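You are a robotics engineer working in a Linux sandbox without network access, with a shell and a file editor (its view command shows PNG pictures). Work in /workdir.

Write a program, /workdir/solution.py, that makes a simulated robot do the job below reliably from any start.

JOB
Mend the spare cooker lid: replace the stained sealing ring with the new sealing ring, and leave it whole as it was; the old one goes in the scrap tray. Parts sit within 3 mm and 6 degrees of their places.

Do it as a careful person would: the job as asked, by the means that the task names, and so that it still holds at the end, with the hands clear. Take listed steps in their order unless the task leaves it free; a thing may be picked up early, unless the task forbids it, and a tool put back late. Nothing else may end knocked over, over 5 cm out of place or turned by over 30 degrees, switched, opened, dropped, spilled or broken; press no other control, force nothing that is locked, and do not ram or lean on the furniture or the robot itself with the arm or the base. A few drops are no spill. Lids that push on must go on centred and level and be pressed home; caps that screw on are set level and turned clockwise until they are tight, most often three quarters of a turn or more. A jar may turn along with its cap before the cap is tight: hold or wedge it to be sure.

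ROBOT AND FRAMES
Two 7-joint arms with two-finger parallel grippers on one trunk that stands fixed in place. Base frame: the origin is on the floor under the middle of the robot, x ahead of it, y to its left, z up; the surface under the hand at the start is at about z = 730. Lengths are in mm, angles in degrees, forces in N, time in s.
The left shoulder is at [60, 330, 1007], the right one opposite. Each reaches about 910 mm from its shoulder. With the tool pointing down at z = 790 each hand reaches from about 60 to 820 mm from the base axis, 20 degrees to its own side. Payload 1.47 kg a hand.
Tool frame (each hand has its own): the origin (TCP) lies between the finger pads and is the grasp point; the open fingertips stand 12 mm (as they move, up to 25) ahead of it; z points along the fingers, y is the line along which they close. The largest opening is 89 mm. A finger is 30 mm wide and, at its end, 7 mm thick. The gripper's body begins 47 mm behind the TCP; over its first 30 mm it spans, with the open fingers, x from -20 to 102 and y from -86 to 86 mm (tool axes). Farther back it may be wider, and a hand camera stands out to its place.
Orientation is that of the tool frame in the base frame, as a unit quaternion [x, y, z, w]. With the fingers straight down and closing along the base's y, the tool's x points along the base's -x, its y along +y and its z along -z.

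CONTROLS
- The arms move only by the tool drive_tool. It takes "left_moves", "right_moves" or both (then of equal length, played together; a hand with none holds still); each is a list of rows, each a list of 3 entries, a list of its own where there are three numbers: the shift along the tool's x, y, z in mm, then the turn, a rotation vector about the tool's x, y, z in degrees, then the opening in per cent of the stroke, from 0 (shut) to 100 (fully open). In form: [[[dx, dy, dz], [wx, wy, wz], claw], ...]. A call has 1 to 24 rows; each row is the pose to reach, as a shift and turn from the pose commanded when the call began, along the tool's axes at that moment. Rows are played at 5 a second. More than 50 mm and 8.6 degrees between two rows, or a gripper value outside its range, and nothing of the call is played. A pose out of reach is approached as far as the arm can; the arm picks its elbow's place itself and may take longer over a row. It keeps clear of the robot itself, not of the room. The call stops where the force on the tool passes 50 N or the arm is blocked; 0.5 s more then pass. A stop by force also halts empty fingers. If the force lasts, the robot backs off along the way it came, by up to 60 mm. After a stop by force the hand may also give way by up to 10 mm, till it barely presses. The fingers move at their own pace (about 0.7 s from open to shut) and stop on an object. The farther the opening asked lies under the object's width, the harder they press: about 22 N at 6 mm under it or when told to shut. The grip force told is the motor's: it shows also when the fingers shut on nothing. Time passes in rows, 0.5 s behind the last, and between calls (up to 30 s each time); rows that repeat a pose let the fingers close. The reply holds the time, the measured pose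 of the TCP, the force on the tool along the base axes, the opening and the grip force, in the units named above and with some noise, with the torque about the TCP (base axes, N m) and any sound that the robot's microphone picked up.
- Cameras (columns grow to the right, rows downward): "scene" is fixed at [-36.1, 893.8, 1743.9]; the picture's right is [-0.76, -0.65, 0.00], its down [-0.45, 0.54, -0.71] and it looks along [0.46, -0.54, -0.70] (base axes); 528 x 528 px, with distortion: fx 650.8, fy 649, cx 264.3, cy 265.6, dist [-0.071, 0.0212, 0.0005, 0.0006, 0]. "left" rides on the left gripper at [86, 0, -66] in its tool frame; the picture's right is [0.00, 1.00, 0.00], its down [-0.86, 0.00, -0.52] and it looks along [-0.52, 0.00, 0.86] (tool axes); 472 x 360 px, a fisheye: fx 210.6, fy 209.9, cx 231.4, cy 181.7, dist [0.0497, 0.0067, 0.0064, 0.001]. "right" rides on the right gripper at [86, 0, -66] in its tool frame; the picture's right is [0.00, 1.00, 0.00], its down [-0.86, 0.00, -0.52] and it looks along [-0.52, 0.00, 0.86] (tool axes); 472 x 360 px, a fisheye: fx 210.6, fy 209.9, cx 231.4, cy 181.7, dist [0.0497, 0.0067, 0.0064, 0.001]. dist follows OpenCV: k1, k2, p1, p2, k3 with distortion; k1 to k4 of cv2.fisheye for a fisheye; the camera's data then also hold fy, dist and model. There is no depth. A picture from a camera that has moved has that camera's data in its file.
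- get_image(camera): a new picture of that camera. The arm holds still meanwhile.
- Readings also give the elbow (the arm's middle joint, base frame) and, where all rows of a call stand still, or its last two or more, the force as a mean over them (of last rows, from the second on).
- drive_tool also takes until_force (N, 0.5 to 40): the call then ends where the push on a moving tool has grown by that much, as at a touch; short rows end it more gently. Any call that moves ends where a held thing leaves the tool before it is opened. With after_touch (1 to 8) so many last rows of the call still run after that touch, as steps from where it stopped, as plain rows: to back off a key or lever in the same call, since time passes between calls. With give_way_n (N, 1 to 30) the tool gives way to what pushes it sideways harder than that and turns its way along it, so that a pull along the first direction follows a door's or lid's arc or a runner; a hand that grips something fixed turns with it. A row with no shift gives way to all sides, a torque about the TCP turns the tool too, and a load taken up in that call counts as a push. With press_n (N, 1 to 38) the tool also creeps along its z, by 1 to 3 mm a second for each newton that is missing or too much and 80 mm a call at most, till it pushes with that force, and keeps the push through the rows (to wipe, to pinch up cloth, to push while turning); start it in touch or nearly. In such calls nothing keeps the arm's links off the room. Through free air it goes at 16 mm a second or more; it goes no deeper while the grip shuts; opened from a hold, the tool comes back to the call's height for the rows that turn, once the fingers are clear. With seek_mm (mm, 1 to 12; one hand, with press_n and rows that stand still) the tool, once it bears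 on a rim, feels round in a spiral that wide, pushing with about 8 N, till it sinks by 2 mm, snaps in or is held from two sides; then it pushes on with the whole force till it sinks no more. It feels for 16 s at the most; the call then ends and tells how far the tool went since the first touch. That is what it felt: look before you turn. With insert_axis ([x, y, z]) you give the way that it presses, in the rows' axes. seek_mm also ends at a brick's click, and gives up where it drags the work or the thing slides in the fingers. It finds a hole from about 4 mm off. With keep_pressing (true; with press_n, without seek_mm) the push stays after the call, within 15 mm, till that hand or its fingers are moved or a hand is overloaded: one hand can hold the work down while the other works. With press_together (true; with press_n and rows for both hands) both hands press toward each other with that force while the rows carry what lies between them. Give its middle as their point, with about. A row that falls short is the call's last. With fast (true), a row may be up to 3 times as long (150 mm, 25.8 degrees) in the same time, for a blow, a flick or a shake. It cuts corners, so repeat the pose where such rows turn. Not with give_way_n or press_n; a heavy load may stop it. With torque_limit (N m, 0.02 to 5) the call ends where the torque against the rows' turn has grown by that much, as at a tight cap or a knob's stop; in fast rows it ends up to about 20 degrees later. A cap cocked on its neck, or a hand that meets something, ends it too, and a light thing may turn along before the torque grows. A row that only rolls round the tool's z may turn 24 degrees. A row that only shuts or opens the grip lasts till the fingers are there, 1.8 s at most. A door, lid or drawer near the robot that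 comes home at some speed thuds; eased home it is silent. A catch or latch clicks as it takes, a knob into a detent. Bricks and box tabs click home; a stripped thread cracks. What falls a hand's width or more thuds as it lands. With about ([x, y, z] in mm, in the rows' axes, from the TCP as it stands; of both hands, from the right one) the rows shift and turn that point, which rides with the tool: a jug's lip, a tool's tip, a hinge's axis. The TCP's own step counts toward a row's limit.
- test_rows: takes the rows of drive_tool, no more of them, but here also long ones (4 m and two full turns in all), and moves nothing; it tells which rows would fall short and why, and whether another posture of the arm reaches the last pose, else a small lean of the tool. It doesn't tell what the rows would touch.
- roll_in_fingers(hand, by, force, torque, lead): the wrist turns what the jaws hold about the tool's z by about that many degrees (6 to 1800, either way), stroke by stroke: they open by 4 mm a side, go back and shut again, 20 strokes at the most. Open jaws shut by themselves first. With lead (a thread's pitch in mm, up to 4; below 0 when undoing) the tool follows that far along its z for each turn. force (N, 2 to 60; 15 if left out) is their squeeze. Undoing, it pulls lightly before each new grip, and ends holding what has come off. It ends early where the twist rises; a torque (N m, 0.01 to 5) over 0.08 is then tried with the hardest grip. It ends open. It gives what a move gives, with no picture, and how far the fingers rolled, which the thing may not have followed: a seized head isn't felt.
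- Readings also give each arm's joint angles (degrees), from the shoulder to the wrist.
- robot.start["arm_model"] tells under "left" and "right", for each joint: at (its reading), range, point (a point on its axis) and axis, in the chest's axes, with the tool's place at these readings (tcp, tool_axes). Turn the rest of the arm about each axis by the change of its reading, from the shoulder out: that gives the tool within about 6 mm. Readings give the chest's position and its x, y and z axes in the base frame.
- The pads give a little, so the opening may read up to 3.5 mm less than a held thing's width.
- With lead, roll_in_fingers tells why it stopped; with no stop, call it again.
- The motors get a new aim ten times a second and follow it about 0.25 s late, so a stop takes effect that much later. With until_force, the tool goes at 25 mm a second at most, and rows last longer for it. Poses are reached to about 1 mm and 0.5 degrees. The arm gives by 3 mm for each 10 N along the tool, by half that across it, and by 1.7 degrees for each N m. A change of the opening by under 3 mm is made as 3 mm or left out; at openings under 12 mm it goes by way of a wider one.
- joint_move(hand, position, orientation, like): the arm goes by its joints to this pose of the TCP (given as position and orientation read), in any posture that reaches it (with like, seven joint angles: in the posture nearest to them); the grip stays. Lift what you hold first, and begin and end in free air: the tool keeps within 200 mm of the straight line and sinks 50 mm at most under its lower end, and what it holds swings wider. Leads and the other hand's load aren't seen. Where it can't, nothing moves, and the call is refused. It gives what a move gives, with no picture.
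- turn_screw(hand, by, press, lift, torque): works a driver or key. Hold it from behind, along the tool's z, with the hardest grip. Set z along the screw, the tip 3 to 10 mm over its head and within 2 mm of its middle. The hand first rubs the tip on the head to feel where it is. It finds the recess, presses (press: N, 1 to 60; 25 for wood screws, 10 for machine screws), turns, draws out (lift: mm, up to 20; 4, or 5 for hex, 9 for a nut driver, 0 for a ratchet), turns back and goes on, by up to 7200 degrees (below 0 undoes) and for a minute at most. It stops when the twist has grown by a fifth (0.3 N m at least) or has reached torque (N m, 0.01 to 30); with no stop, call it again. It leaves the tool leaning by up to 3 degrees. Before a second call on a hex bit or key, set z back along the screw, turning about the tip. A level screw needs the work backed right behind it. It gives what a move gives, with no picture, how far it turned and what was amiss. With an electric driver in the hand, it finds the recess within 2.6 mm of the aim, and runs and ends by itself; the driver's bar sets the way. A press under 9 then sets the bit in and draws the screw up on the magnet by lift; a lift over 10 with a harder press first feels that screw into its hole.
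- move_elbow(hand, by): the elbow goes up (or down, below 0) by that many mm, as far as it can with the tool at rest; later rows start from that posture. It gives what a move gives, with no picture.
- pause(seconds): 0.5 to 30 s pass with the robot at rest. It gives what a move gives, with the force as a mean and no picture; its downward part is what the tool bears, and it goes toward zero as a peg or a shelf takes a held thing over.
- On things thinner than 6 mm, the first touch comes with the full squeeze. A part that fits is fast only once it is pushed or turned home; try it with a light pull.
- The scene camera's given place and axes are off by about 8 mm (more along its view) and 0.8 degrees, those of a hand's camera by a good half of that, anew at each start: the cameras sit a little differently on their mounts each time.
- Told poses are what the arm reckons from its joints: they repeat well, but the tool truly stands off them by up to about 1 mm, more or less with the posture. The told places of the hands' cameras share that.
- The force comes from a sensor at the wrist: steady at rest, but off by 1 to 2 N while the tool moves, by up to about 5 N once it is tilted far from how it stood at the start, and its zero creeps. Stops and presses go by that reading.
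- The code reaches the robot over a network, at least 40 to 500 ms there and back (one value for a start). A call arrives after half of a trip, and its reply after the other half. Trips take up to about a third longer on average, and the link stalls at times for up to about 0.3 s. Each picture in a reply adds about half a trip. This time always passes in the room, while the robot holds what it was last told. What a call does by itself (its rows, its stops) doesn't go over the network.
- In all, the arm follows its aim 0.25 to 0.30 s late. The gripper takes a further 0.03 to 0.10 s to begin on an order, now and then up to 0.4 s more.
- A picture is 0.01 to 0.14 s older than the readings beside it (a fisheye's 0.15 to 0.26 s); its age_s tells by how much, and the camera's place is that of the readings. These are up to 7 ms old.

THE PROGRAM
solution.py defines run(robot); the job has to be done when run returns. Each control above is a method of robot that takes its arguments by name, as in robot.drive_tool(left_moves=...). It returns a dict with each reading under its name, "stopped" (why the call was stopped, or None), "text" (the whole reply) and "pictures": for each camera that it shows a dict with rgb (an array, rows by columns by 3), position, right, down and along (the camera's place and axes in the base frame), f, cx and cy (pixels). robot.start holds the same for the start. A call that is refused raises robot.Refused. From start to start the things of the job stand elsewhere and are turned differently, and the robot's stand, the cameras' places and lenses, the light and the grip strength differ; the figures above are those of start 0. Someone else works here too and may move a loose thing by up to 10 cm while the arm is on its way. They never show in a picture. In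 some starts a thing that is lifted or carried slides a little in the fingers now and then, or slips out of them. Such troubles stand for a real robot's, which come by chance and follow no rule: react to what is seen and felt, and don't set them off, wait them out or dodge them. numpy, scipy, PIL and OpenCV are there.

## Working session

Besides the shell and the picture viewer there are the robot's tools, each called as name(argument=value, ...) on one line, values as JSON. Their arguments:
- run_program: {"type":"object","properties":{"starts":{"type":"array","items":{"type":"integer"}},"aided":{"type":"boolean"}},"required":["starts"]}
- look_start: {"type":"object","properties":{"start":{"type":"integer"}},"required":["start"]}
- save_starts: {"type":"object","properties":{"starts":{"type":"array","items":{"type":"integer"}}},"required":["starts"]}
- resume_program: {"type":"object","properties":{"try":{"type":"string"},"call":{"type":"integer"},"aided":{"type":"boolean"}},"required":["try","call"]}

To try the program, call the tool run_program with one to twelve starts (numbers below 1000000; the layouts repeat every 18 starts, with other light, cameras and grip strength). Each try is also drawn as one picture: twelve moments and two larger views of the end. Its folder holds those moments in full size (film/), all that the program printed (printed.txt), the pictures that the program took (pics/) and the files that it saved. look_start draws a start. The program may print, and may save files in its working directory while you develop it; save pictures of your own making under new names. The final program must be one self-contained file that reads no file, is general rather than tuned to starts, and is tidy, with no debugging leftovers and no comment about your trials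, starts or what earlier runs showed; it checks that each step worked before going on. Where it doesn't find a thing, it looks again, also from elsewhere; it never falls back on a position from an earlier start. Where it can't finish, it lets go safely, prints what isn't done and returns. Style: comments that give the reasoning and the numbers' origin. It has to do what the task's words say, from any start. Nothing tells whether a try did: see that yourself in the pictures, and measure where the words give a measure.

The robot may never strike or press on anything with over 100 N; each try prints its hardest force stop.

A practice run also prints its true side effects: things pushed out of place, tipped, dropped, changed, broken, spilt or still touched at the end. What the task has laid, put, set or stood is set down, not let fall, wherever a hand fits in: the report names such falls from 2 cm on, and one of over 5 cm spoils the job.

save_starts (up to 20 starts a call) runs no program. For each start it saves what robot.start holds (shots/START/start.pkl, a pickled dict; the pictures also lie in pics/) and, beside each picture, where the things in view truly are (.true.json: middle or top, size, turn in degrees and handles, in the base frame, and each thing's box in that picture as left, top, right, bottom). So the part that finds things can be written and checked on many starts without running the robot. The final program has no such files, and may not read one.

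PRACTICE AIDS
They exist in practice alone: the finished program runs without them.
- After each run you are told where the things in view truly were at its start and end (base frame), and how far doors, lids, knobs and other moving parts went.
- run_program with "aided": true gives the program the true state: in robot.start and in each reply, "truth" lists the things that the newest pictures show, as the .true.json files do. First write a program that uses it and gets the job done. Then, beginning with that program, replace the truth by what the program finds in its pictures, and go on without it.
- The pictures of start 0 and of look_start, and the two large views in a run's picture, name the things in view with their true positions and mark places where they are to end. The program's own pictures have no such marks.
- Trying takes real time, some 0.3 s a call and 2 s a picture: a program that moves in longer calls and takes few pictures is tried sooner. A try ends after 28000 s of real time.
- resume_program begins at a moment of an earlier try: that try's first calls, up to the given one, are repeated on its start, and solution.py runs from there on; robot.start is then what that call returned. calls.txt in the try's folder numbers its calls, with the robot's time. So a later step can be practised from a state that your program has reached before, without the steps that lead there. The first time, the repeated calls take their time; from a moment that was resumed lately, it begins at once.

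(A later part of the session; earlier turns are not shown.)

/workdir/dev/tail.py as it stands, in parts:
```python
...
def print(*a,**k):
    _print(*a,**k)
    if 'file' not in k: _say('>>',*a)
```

run_program(starts=[2412,2413,2414,2415,2416,2417,3618,3619,3620,3621,3622,3623])

```text
start 2412: the program ran to its end; ended at 499 s after 263 calls; force stops 0; side effects: none; picture: runs/044_start2412/film.png
truly, at the start (base frame, mm): new sealing ring middle [512.0, 322.0, 738.0], turned 60.0 degrees; liner plate middle [600.0, 40.0, 814.0], turned -90.0 degrees; liner retaining cap middle [600.0, 40.0, 833.0], turned -90.0 degrees; vent shield middle [600.0, 96.0, 817.0], turned -90.0 degrees; float valve cap middle [640.0, 0.0, 815.0], turned -90.0 degrees; stained sealing ring middle [600.0, 40.0, 796.0], turned -90.0 degrees; scrap top [625.0, -281.0, 734.0], turned -83.0 degrees; spare cooker lid middle [600.0, 40.0, 787.0], turned -90.0 degrees; scrap tray middle [625.0, -281.0, 740.0], turned -83.0 degrees
truly, at the end (base frame, mm): new sealing ring middle [599.0, 40.0, 796.0], turned 60.0 degrees; liner plate middle [599.0, 39.0, 814.0], turned -90.0 degrees; liner retaining cap middle [599.0, 40.0, 833.0], turned -90.0 degrees; vent shield middle [598.0, 96.0, 817.0], turned -85.0 degrees; float valve cap middle [639.0, 0.0, 815.0], turned -87.0 degrees; stained sealing ring middle [625.0, -279.0, 742.0], turned -84.0 degrees; scrap top [625.0, -280.0, 734.0], turned -83.0 degrees
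vent shield: the vent shield is not where it was; trying again
The lid has its new ring and is whole again; the stained ring is in the scrap tray.

start 2413: the program ran to its end; ended at 482 s after 236 calls; force stops 0; side effects: none; picture: runs/044_start2413/film.png
truly, at the start (base frame, mm): new sealing ring middle [689.0, 219.0, 738.0], turned -68.0 degrees; liner plate middle [700.0, -60.0, 814.0], turned -90.0 degrees; liner retaining cap middle [700.0, -60.0, 833.0], turned -90.0 degrees; vent shield middle [700.0, -4.0, 817.0], turned -90.0 degrees; float valve cap middle [740.0, -100.0, 815.0], turned -90.0 degrees; stained sealing ring middle [700.0, -60.0, 796.0], turned -90.0 degrees; scrap top [640.0, -350.0, 734.0], turned -98.0 degrees; scrap tray middle [640.0, -350.0, 740.0], turned -98.0 degrees
truly, at the end (base frame, mm): new sealing ring middle [699.0, -61.0, 796.0], turned -68.0 degrees; liner plate middle [698.0, -61.0, 814.0], turned -90.0 degrees; liner retaining cap middle [699.0, -61.0, 833.0], turned -90.0 degrees; vent shield middle [699.0, -5.0, 817.0], turned -89.0 degrees; float valve cap middle [739.0, -101.0, 815.0], turned -89.0 degrees; stained sealing ring middle [639.0, -353.0, 742.0], turned -99.0 degrees; scrap top [640.0, -350.0, 734.0], turned -98.0 degrees
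The lid has its new ring and is whole again; the stained ring is in the scrap tray.

start 2414: the program ran to its end; ended at 547 s after 258 calls; force stops 0; side effects: none; picture: runs/044_start2414/film.png
truly, at the start (base frame, mm): new sealing ring middle [631.0, 294.0, 738.0], turned 117.0 degrees; liner plate middle [650.0, -60.0, 814.0], turned -90.0 degrees; liner retaining cap middle [650.0, -60.0, 833.0], turned -90.0 degrees; vent shield middle [650.0, -4.0, 817.0], turned -90.0 degrees; float valve cap middle [690.0, -100.0, 815.0], turned -90.0 degrees; stained sealing ring middle [650.0, -60.0, 796.0], turned -90.0 degrees; scrap top [587.0, -329.0, 734.0], turned -89.0 degrees; spare cooker lid middle [650.0, -60.0, 787.0], turned -90.0 degrees; scrap tray middle [587.0, -329.0, 740.0], turned -89.0 degrees
truly, at the end (base frame, mm): new sealing ring middle [649.0, -60.0, 796.0], turned 118.0 degrees; liner plate middle [649.0, -60.0, 814.0], turned -89.0 degrees; liner retaining cap middle [649.0, -60.0, 833.0], turned -81.0 degrees; vent shield middle [648.0, -4.0, 817.0], turned -80.0 degrees; float valve cap middle [689.0, -100.0, 815.0], turned -81.0 degrees; stained sealing ring middle [589.0, -330.0, 742.0], turned 1.0 degrees; scrap top [587.0, -329.0, 734.0], turned -89.0 degrees
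float valve cap: the float valve cap is not where it was; trying again
The lid has its new ring and is whole again; the stained ring is in the scrap tray.

start 2415: the program ran to its end; ended at 452 s after 241 calls; force stops 0; side effects: none; picture: runs/044_start2415/film.png
truly, at the start (base frame, mm): new sealing ring middle [583.0, 325.0, 738.0], turned 45.0 degrees; liner plate middle [600.0, 40.0, 814.0], turned -90.0 degrees; liner retaining cap middle [600.0, 40.0, 833.0], turned -90.0 degrees; vent shield middle [600.0, 96.0, 817.0], turned -90.0 degrees; float valve cap middle [640.0, 0.0, 815.0], turned -90.0 degrees; stained sealing ring middle [600.0, 40.0, 796.0], turned -90.0 degrees; scrap top [660.0, -247.0, 734.0], turned -88.0 degrees; spare cooker lid middle [600.0, 40.0, 787.0], turned -90.0 degrees; scrap tray middle [660.0, -247.0, 740.0], turned -88.0 degrees
truly, at the end (base frame, mm): new sealing ring middle [598.0, 41.0, 796.0], turned 46.0 degrees; liner plate middle [599.0, 41.0, 814.0], turned -90.0 degrees; liner retaining cap middle [599.0, 41.0, 833.0], turned -90.0 degrees; vent shield middle [599.0, 97.0, 817.0], turned -94.0 degrees; float valve cap middle [639.0, 1.0, 815.0], turned -95.0 degrees; stained sealing ring middle [662.0, -245.0, 742.0], turned -89.0 degrees; scrap top [660.0, -247.0, 734.0], turned -88.0 degrees
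liner plate: it is not in the hand; trying again
The lid has its new ring and is whole again; the stained ring is in the scrap tray.

start 2416: the program ran to its end; ended at 552 s after 250 calls; force stops 0; side effects: none; picture: runs/044_start2416/film.png
truly, at the start (base frame, mm): new sealing ring middle [483.0, 330.0, 738.0], turned -121.0 degrees; liner plate middle [550.0, -10.0, 814.0], turned -90.0 degrees; liner retaining cap middle [550.0, -10.0, 833.0], turned -90.0 degrees; vent shield middle [550.0, 46.0, 817.0], turned -90.0 degrees; float valve cap middle [590.0, -50.0, 815.0], turned -90.0 degrees; stained sealing ring middle [550.0, -10.0, 796.0], turned -90.0 degrees; scrap top [524.0, -322.0, 734.0], turned -111.0 degrees; spare cooker lid middle [550.0, -10.0, 787.0], turned -90.0 degrees; scrap tray middle [524.0, -322.0, 740.0], turned -111.0 degrees; leaflet middle [831.0, 102.0, 863.0], turned -81.0 degrees
truly, at the end (base frame, mm): new sealing ring middle [548.0, -11.0, 796.0], turned -120.0 degrees; liner plate middle [549.0, -10.0, 814.0], turned -89.0 degrees; liner retaining cap middle [549.0, -10.0, 833.0], turned -74.0 degrees; vent shield middle [548.0, 46.0, 817.0], turned -90.0 degrees; float valve cap middle [589.0, -50.0, 815.0], turned -86.0 degrees; stained sealing ring middle [526.0, -321.0, 742.0], turned -112.0 degrees; scrap top [524.0, -322.0, 734.0], turned -111.0 degrees
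retaining cap: the retaining cap is not where it was; trying again
The lid has its new ring and is whole again; the stained ring is in the scrap tray.

start 2417: the program ran to its end; ended at 447 s after 237 calls; force stops 0; side effects: none; picture: runs/044_start2417/film.png
truly, at the start (base frame, mm): new sealing ring middle [567.0, 293.0, 738.0], turned 20.0 degrees; liner plate middle [550.0, -10.0, 814.0], turned -90.0 degrees; liner retaining cap middle [550.0, -10.0, 833.0], turned -90.0 degrees; vent shield middle [550.0, 46.0, 817.0], turned -90.0 degrees; float valve cap middle [590.0, -50.0, 815.0], turned -90.0 degrees; stained sealing ring middle [550.0, -10.0, 796.0], turned -90.0 degrees; scrap top [633.0, -318.0, 734.0], turned -92.0 degrees; spare cooker lid middle [550.0, -10.0, 787.0], turned -90.0 degrees; scrap tray middle [633.0, -318.0, 740.0], turned -92.0 degrees
truly, at the end (base frame, mm): new sealing ring middle [549.0, -10.0, 796.0], turned 21.0 degrees; liner plate middle [550.0, -11.0, 814.0], turned -90.0 degrees; liner retaining cap middle [550.0, -10.0, 833.0], turned -91.0 degrees; vent shield middle [550.0, 46.0, 817.0], turned -90.0 degrees; float valve cap middle [590.0, -50.0, 815.0], turned -89.0 degrees; stained sealing ring middle [632.0, -319.0, 742.0], turned -1.0 degrees; scrap top [633.0, -318.0, 734.0], turned -92.0 degrees
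The lid has its new ring and is whole again; the stained ring is in the scrap tray.

start 3618: the program ran to its end; ended at 665 s after 312 calls; force stops 0; side effects: none; picture: runs/044_start3618/film.png
truly, at the start (base frame, mm): new sealing ring middle [512.0, 322.0, 738.0], turned 60.0 degrees; liner plate middle [600.0, 40.0, 814.0], turned -90.0 degrees; liner retaining cap middle [600.0, 40.0, 833.0], turned -90.0 degrees; vent shield middle [600.0, 96.0, 817.0], turned -90.0 degrees; float valve cap middle [640.0, 0.0, 815.0], turned -90.0 degrees; stained sealing ring middle [600.0, 40.0, 796.0], turned -90.0 degrees; scrap top [625.0, -280.0, 734.0], turned -83.0 degrees; spare cooker lid middle [600.0, 40.0, 787.0], turned -90.0 degrees
truly, at the end (base frame, mm): new sealing ring middle [599.0, 41.0, 796.0], turned 60.0 degrees; liner plate middle [600.0, 40.0, 814.0], turned -89.0 degrees; liner retaining cap middle [599.0, 41.0, 833.0], turned -29.0 degrees; vent shield middle [598.0, 97.0, 817.0], turned -92.0 degrees; float valve cap middle [639.0, 1.0, 815.0], turned -88.0 degrees; stained sealing ring middle [626.0, -278.0, 742.0], turned -83.0 degrees; scrap top [625.0, -280.0, 734.0], turned -83.0 degrees
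retaining cap: it is not in the hand; trying again
retaining cap: it has slid in the hand; trying again
retaining cap: it did not come to stand on the level; trying again
The lid has its new ring and is whole again; the stained ring is in the scrap tray.

start 3619: the program ran to its end; ended at 443 s after 234 calls; force stops 0; side effects: none; picture: runs/044_start3619/film.png
truly, at the start (base frame, mm): new sealing ring middle [689.0, 219.0, 738.0], turned -68.0 degrees; liner plate middle [700.0, -60.0, 814.0], turned -90.0 degrees; liner retaining cap middle [700.0, -60.0, 833.0], turned -90.0 degrees; vent shield middle [700.0, -4.0, 817.0], turned -90.0 degrees; float valve cap middle [740.0, -100.0, 815.0], turned -90.0 degrees; stained sealing ring middle [700.0, -60.0, 796.0], turned -90.0 degrees; scrap top [640.0, -350.0, 734.0], turned -98.0 degrees
truly, at the end (base frame, mm): new sealing ring middle [700.0, -60.0, 796.0], turned -68.0 degrees; liner plate middle [700.0, -59.0, 814.0], turned -90.0 degrees; liner retaining cap middle [699.0, -60.0, 833.0], turned -90.0 degrees; vent shield middle [699.0, -4.0, 817.0], turned -85.0 degrees; float valve cap middle [739.0, -100.0, 815.0], turned -89.0 degrees; stained sealing ring middle [640.0, -353.0, 742.0], turned -98.0 degrees; scrap top [640.0, -350.0, 734.0], turned -98.0 degrees
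The lid has its new ring and is whole again; the stained ring is in the scrap tray.

start 3620: the program ran to its end; ended at 483 s after 257 calls; force stops 0; side effects: none; picture: runs/044_start3620/film.png
truly, at the start (base frame, mm): new sealing ring middle [631.0, 294.0, 738.0], turned 117.0 degrees; liner plate middle [650.0, -60.0, 814.0], turned -90.0 degrees; liner retaining cap middle [650.0, -60.0, 833.0], turned -90.0 degrees; vent shield middle [650.0, -4.0, 817.0], turned -90.0 degrees; float valve cap middle [690.0, -100.0, 815.0], turned -90.0 degrees; stained sealing ring middle [650.0, -60.0, 796.0], turned -90.0 degrees; scrap top [587.0, -329.0, 734.0], turned -89.0 degrees; scrap tray middle [587.0, -329.0, 740.0], turned -89.0 degrees; spare cooker lid middle [650.0, -60.0, 787.0], turned -90.0 degrees
truly, at the end (base frame, mm): new sealing ring middle [648.0, -61.0, 796.0], turned 116.0 degrees; liner plate middle [649.0, -61.0, 814.0], turned -90.0 degrees; liner retaining cap middle [649.0, -61.0, 833.0], turned -90.0 degrees; vent shield middle [649.0, -5.0, 817.0], turned -90.0 degrees; float valve cap middle [689.0, -101.0, 815.0], turned -88.0 degrees; stained sealing ring middle [589.0, -331.0, 742.0], turned 2.0 degrees; scrap top [587.0, -329.0, 734.0], turned -89.0 degrees
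retaining cap: the retaining cap is not where it was; trying again
The lid has its new ring and is whole again; the stained ring is in the scrap tray.

start 3621: the program ran to its end; ended at 491 s after 261 calls; force stops 0; side effects: none; picture: runs/044_start3621/film.png
truly, at the start (base frame, mm): new sealing ring middle [583.0, 325.0, 738.0], turned 45.0 degrees; liner plate middle [600.0, 40.0, 814.0], turned -90.0 degrees; liner retaining cap middle [600.0, 40.0, 833.0], turned -90.0 degrees; vent shield middle [600.0, 96.0, 817.0], turned -90.0 degrees; float valve cap middle [640.0, 0.0, 815.0], turned -90.0 degrees; stained sealing ring middle [600.0, 40.0, 796.0], turned -90.0 degrees; scrap top [660.0, -247.0, 734.0], turned -88.0 degrees; spare cooker lid middle [600.0, 40.0, 787.0], turned -90.0 degrees; scrap tray middle [660.0, -247.0, 740.0], turned -88.0 degrees
truly, at the end (base frame, mm): new sealing ring middle [600.0, 40.0, 796.0], turned 45.0 degrees; liner plate middle [600.0, 42.0, 814.0], turned -90.0 degrees; liner retaining cap middle [599.0, 41.0, 833.0], turned -91.0 degrees; vent shield middle [599.0, 97.0, 817.0], turned -98.0 degrees; float valve cap middle [639.0, 1.0, 815.0], turned -93.0 degrees; stained sealing ring middle [662.0, -250.0, 742.0], turned -88.0 degrees; scrap top [660.0, -247.0, 734.0], turned -88.0 degrees
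liner plate: it is not in the hand; trying again
The lid has its new ring and is whole again; the stained ring is in the scrap tray.

start 3622: the program ran to its end; ended at 454 s after 235 calls; force stops 0; side effects: none; picture: runs/044_start3622/film.png
truly, at the start (base frame, mm): new sealing ring middle [483.0, 330.0, 738.0], turned -121.0 degrees; liner plate middle [550.0, -10.0, 814.0], turned -90.0 degrees; liner retaining cap middle [550.0, -10.0, 833.0], turned -90.0 degrees; vent shield middle [550.0, 46.0, 817.0], turned -90.0 degrees; float valve cap middle [590.0, -50.0, 815.0], turned -90.0 degrees; stained sealing ring middle [550.0, -10.0, 796.0], turned -90.0 degrees; scrap top [524.0, -322.0, 734.0], turned -111.0 degrees; spare cooker lid middle [550.0, -10.0, 787.0], turned -90.0 degrees; scrap tray middle [524.0, -322.0, 740.0], turned -111.0 degrees
truly, at the end (base frame, mm): new sealing ring middle [549.0, -11.0, 796.0], turned -119.0 degrees; liner plate middle [550.0, -10.0, 814.0], turned -89.0 degrees; liner retaining cap middle [550.0, -10.0, 833.0], turned -89.0 degrees; vent shield middle [550.0, 46.0, 817.0], turned -91.0 degrees; float valve cap middle [590.0, -50.0, 815.0], turned -88.0 degrees; stained sealing ring middle [524.0, -321.0, 742.0], turned -112.0 degrees; scrap top [524.0, -322.0, 734.0], turned -111.0 degrees
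The lid has its new ring and is whole again; the stained ring is in the scrap tray.

start 3623: the program ran to its end; ended at 532 s after 263 calls; force stops 0; side effects: none; picture: runs/044_start3623/film.png
truly, at the start (base frame, mm): new sealing ring middle [567.0, 293.0, 738.0], turned 20.0 degrees; liner plate middle [550.0, -10.0, 814.0], turned -90.0 degrees; liner retaining cap middle [550.0, -10.0, 833.0], turned -90.0 degrees; vent shield middle [550.0, 46.0, 817.0], turned -90.0 degrees; float valve cap middle [590.0, -50.0, 815.0], turned -90.0 degrees; stained sealing ring middle [550.0, -10.0, 796.0], turned -90.0 degrees; scrap top [633.0, -318.0, 734.0], turned -92.0 degrees; spare cooker lid middle [550.0, -10.0, 787.0], turned -90.0 degrees; scrap tray middle [633.0, -318.0, 740.0], turned -92.0 degrees
truly, at the end (base frame, mm): new sealing ring middle [548.0, -11.0, 796.0], turned 20.0 degrees; liner plate middle [549.0, -11.0, 814.0], turned -90.0 degrees; liner retaining cap middle [549.0, -11.0, 833.0], turned -84.0 degrees; vent shield middle [548.0, 45.0, 817.0], turned -94.0 degrees; float valve cap middle [589.0, -51.0, 815.0], turned -89.0 degrees; stained sealing ring middle [632.0, -318.0, 742.0], turned -1.0 degrees; scrap top [633.0, -318.0, 734.0], turned -92.0 degrees
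retaining cap: it did not come to stand on the level; trying again
liner plate: it is not in the hand; trying again
The lid has its new ring and is whole again; the stained ring is in the scrap tray.
```

View /workdir/runs/043_start2411/film.png

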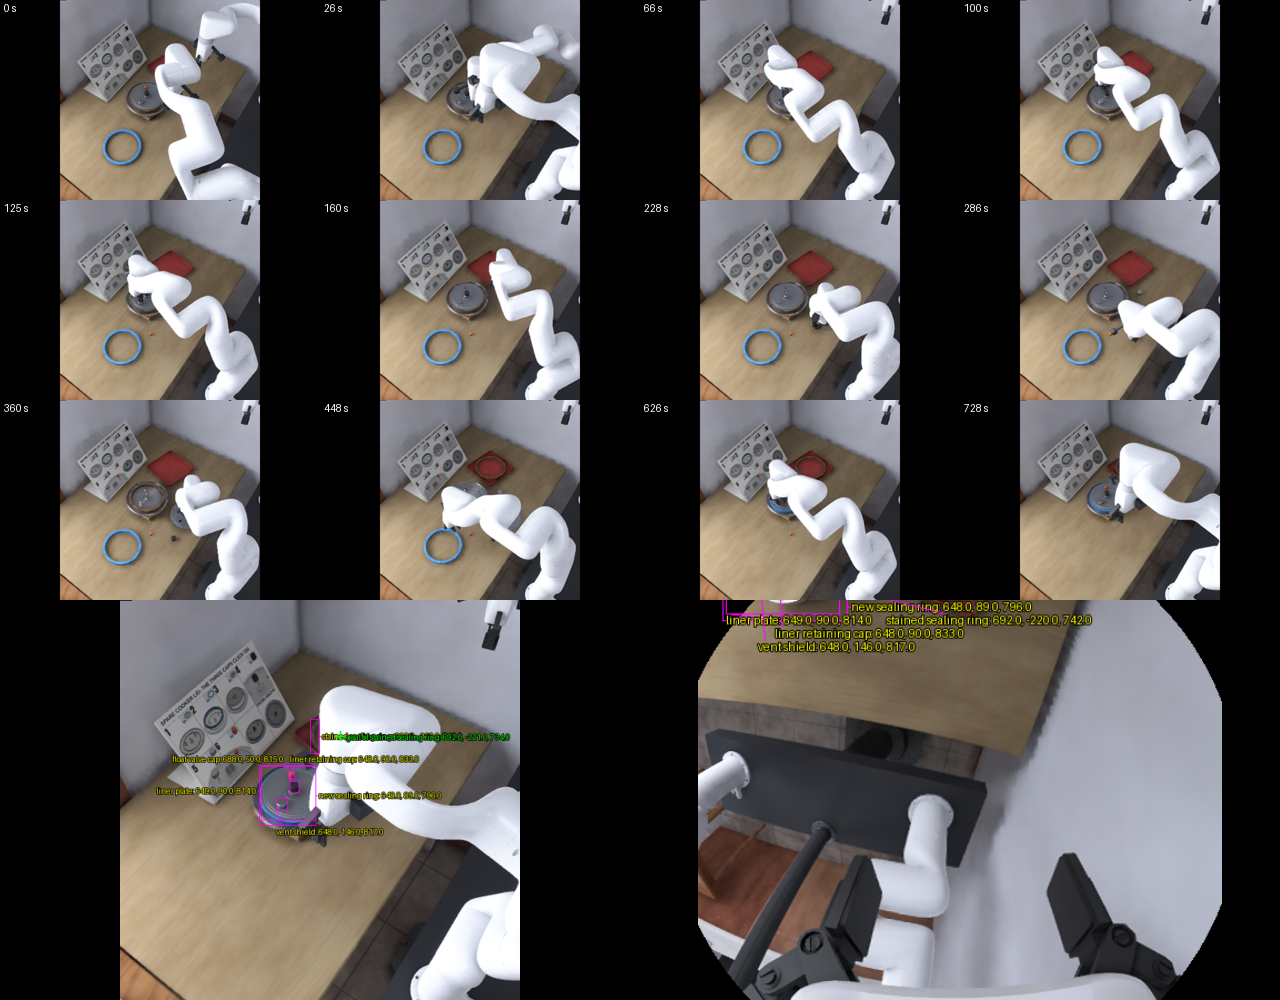

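```bash
cd /workdir && wc -l solution.py && python3 -c "import ast;ast.parse(open('solution.py').read());print('parses')" && ls -l --time-style=full-iso solution.py && grep -nE "open\(|pickle|truth|imwrite|\.save\(" solution.py | head; sed -n 1,40p solution.py
```

```text
1594 solution.py
parses
-rw-r--r-- 1 agent agent 83247 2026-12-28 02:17:07.924875244 +0000 solution.py
"""Mend the spare cooker lid: swap its stained sealing ring for the new one.

The lid lies inside up. Its ring is held down by the liner plate, and the plate by three caps that click onto
pins. So the caps and the plate are parked on the table, the stained ring goes to the scrap tray, and the new
ring, the plate and the caps go on in the order that the card behind the lid shows.

Everything is found with the hand cameras, by fitting the outline of a part to the edges in a picture. A part is
looked at just before it is gripped, in the hand just before it is set, and after it has been let go. Whenever
that look, the grip or the force disagrees with the plan, the part is searched for and the step begins anew.

Lengths are in mm, angles in degrees, forces in N. A pose is a 4 x 4 matrix in the base frame.
"""
import contextlib
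import copy
import itertools
import math

import cv2
import numpy as np
from scipy.spatial.transform import Rotation

# ---------------------------------------------------------------------------------------------------------------
# The parts. Sizes are measured with the hand cameras and the fingertips. Each part's own origin is the middle of
# its underside; that of the lid lies on the table, under its centre pin.
# ---------------------------------------------------------------------------------------------------------------
TITLES = {'lid': 'lid', 'tray': 'scrap tray', 'old': 'stained ring', 'new': 'new ring', 'plate': 'liner plate',
          'black': 'retaining cap', 'vent': 'vent shield', 'orange': 'float valve cap'}
CAPS = {'orange': (8, 16), 'vent': (15, 19), 'black': (13, 20)}  # radius, height
BORE = {'orange': 3.5, 'vent': 7, 'black': 5}  # radius of the hole in a cap's underside
RINGS = ('old', 'new')
VENT, FLOAT = (0, 56), (40, -40)  # where the vent pipe and the float pin stand in the lid
SEATS = {'old': (0, 0, 58), 'new': (0, 0, 58), 'plate': (0, 0, 74),
         'black': (0, 0, 93), 'vent': (*VENT, 77), 'orange': (*FLOAT, 77)}
PIN = {'old': 8, 'new': 8, 'plate': 32, 'black': 13, 'vent': 13, 'orange': 10}  # height of its guide over a seat
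WIDTH = {'old': 12, 'new': 12, 'plate': 34, 'black': 26, 'vent': 30, 'orange': 16}  # where the fingers take it
COLOUR = {'lid': 'metal', 'tray': 'red', 'old': 'brown', 'new': 'blue', 'plate': 'metal',
          'black': 'black', 'vent': 'metal', 'orange': 'orange'}
# Bodies as hollow cylinders: inner radius, outer radius, bottom, top, x, y. The tray's are square.
SOLIDS = {'lid': [(0, 120, 0, 58, 0, 0), (113, 120, 58, 65, 0, 0), (83, 86, 58, 66, 0, 0),
                  (0, 11, 58, 74, 0, 0), (0, 4, 74, 106, 0, 0), (0, 9, 58, 74, *VENT), (0, 6, 74, 90, *VENT),
```

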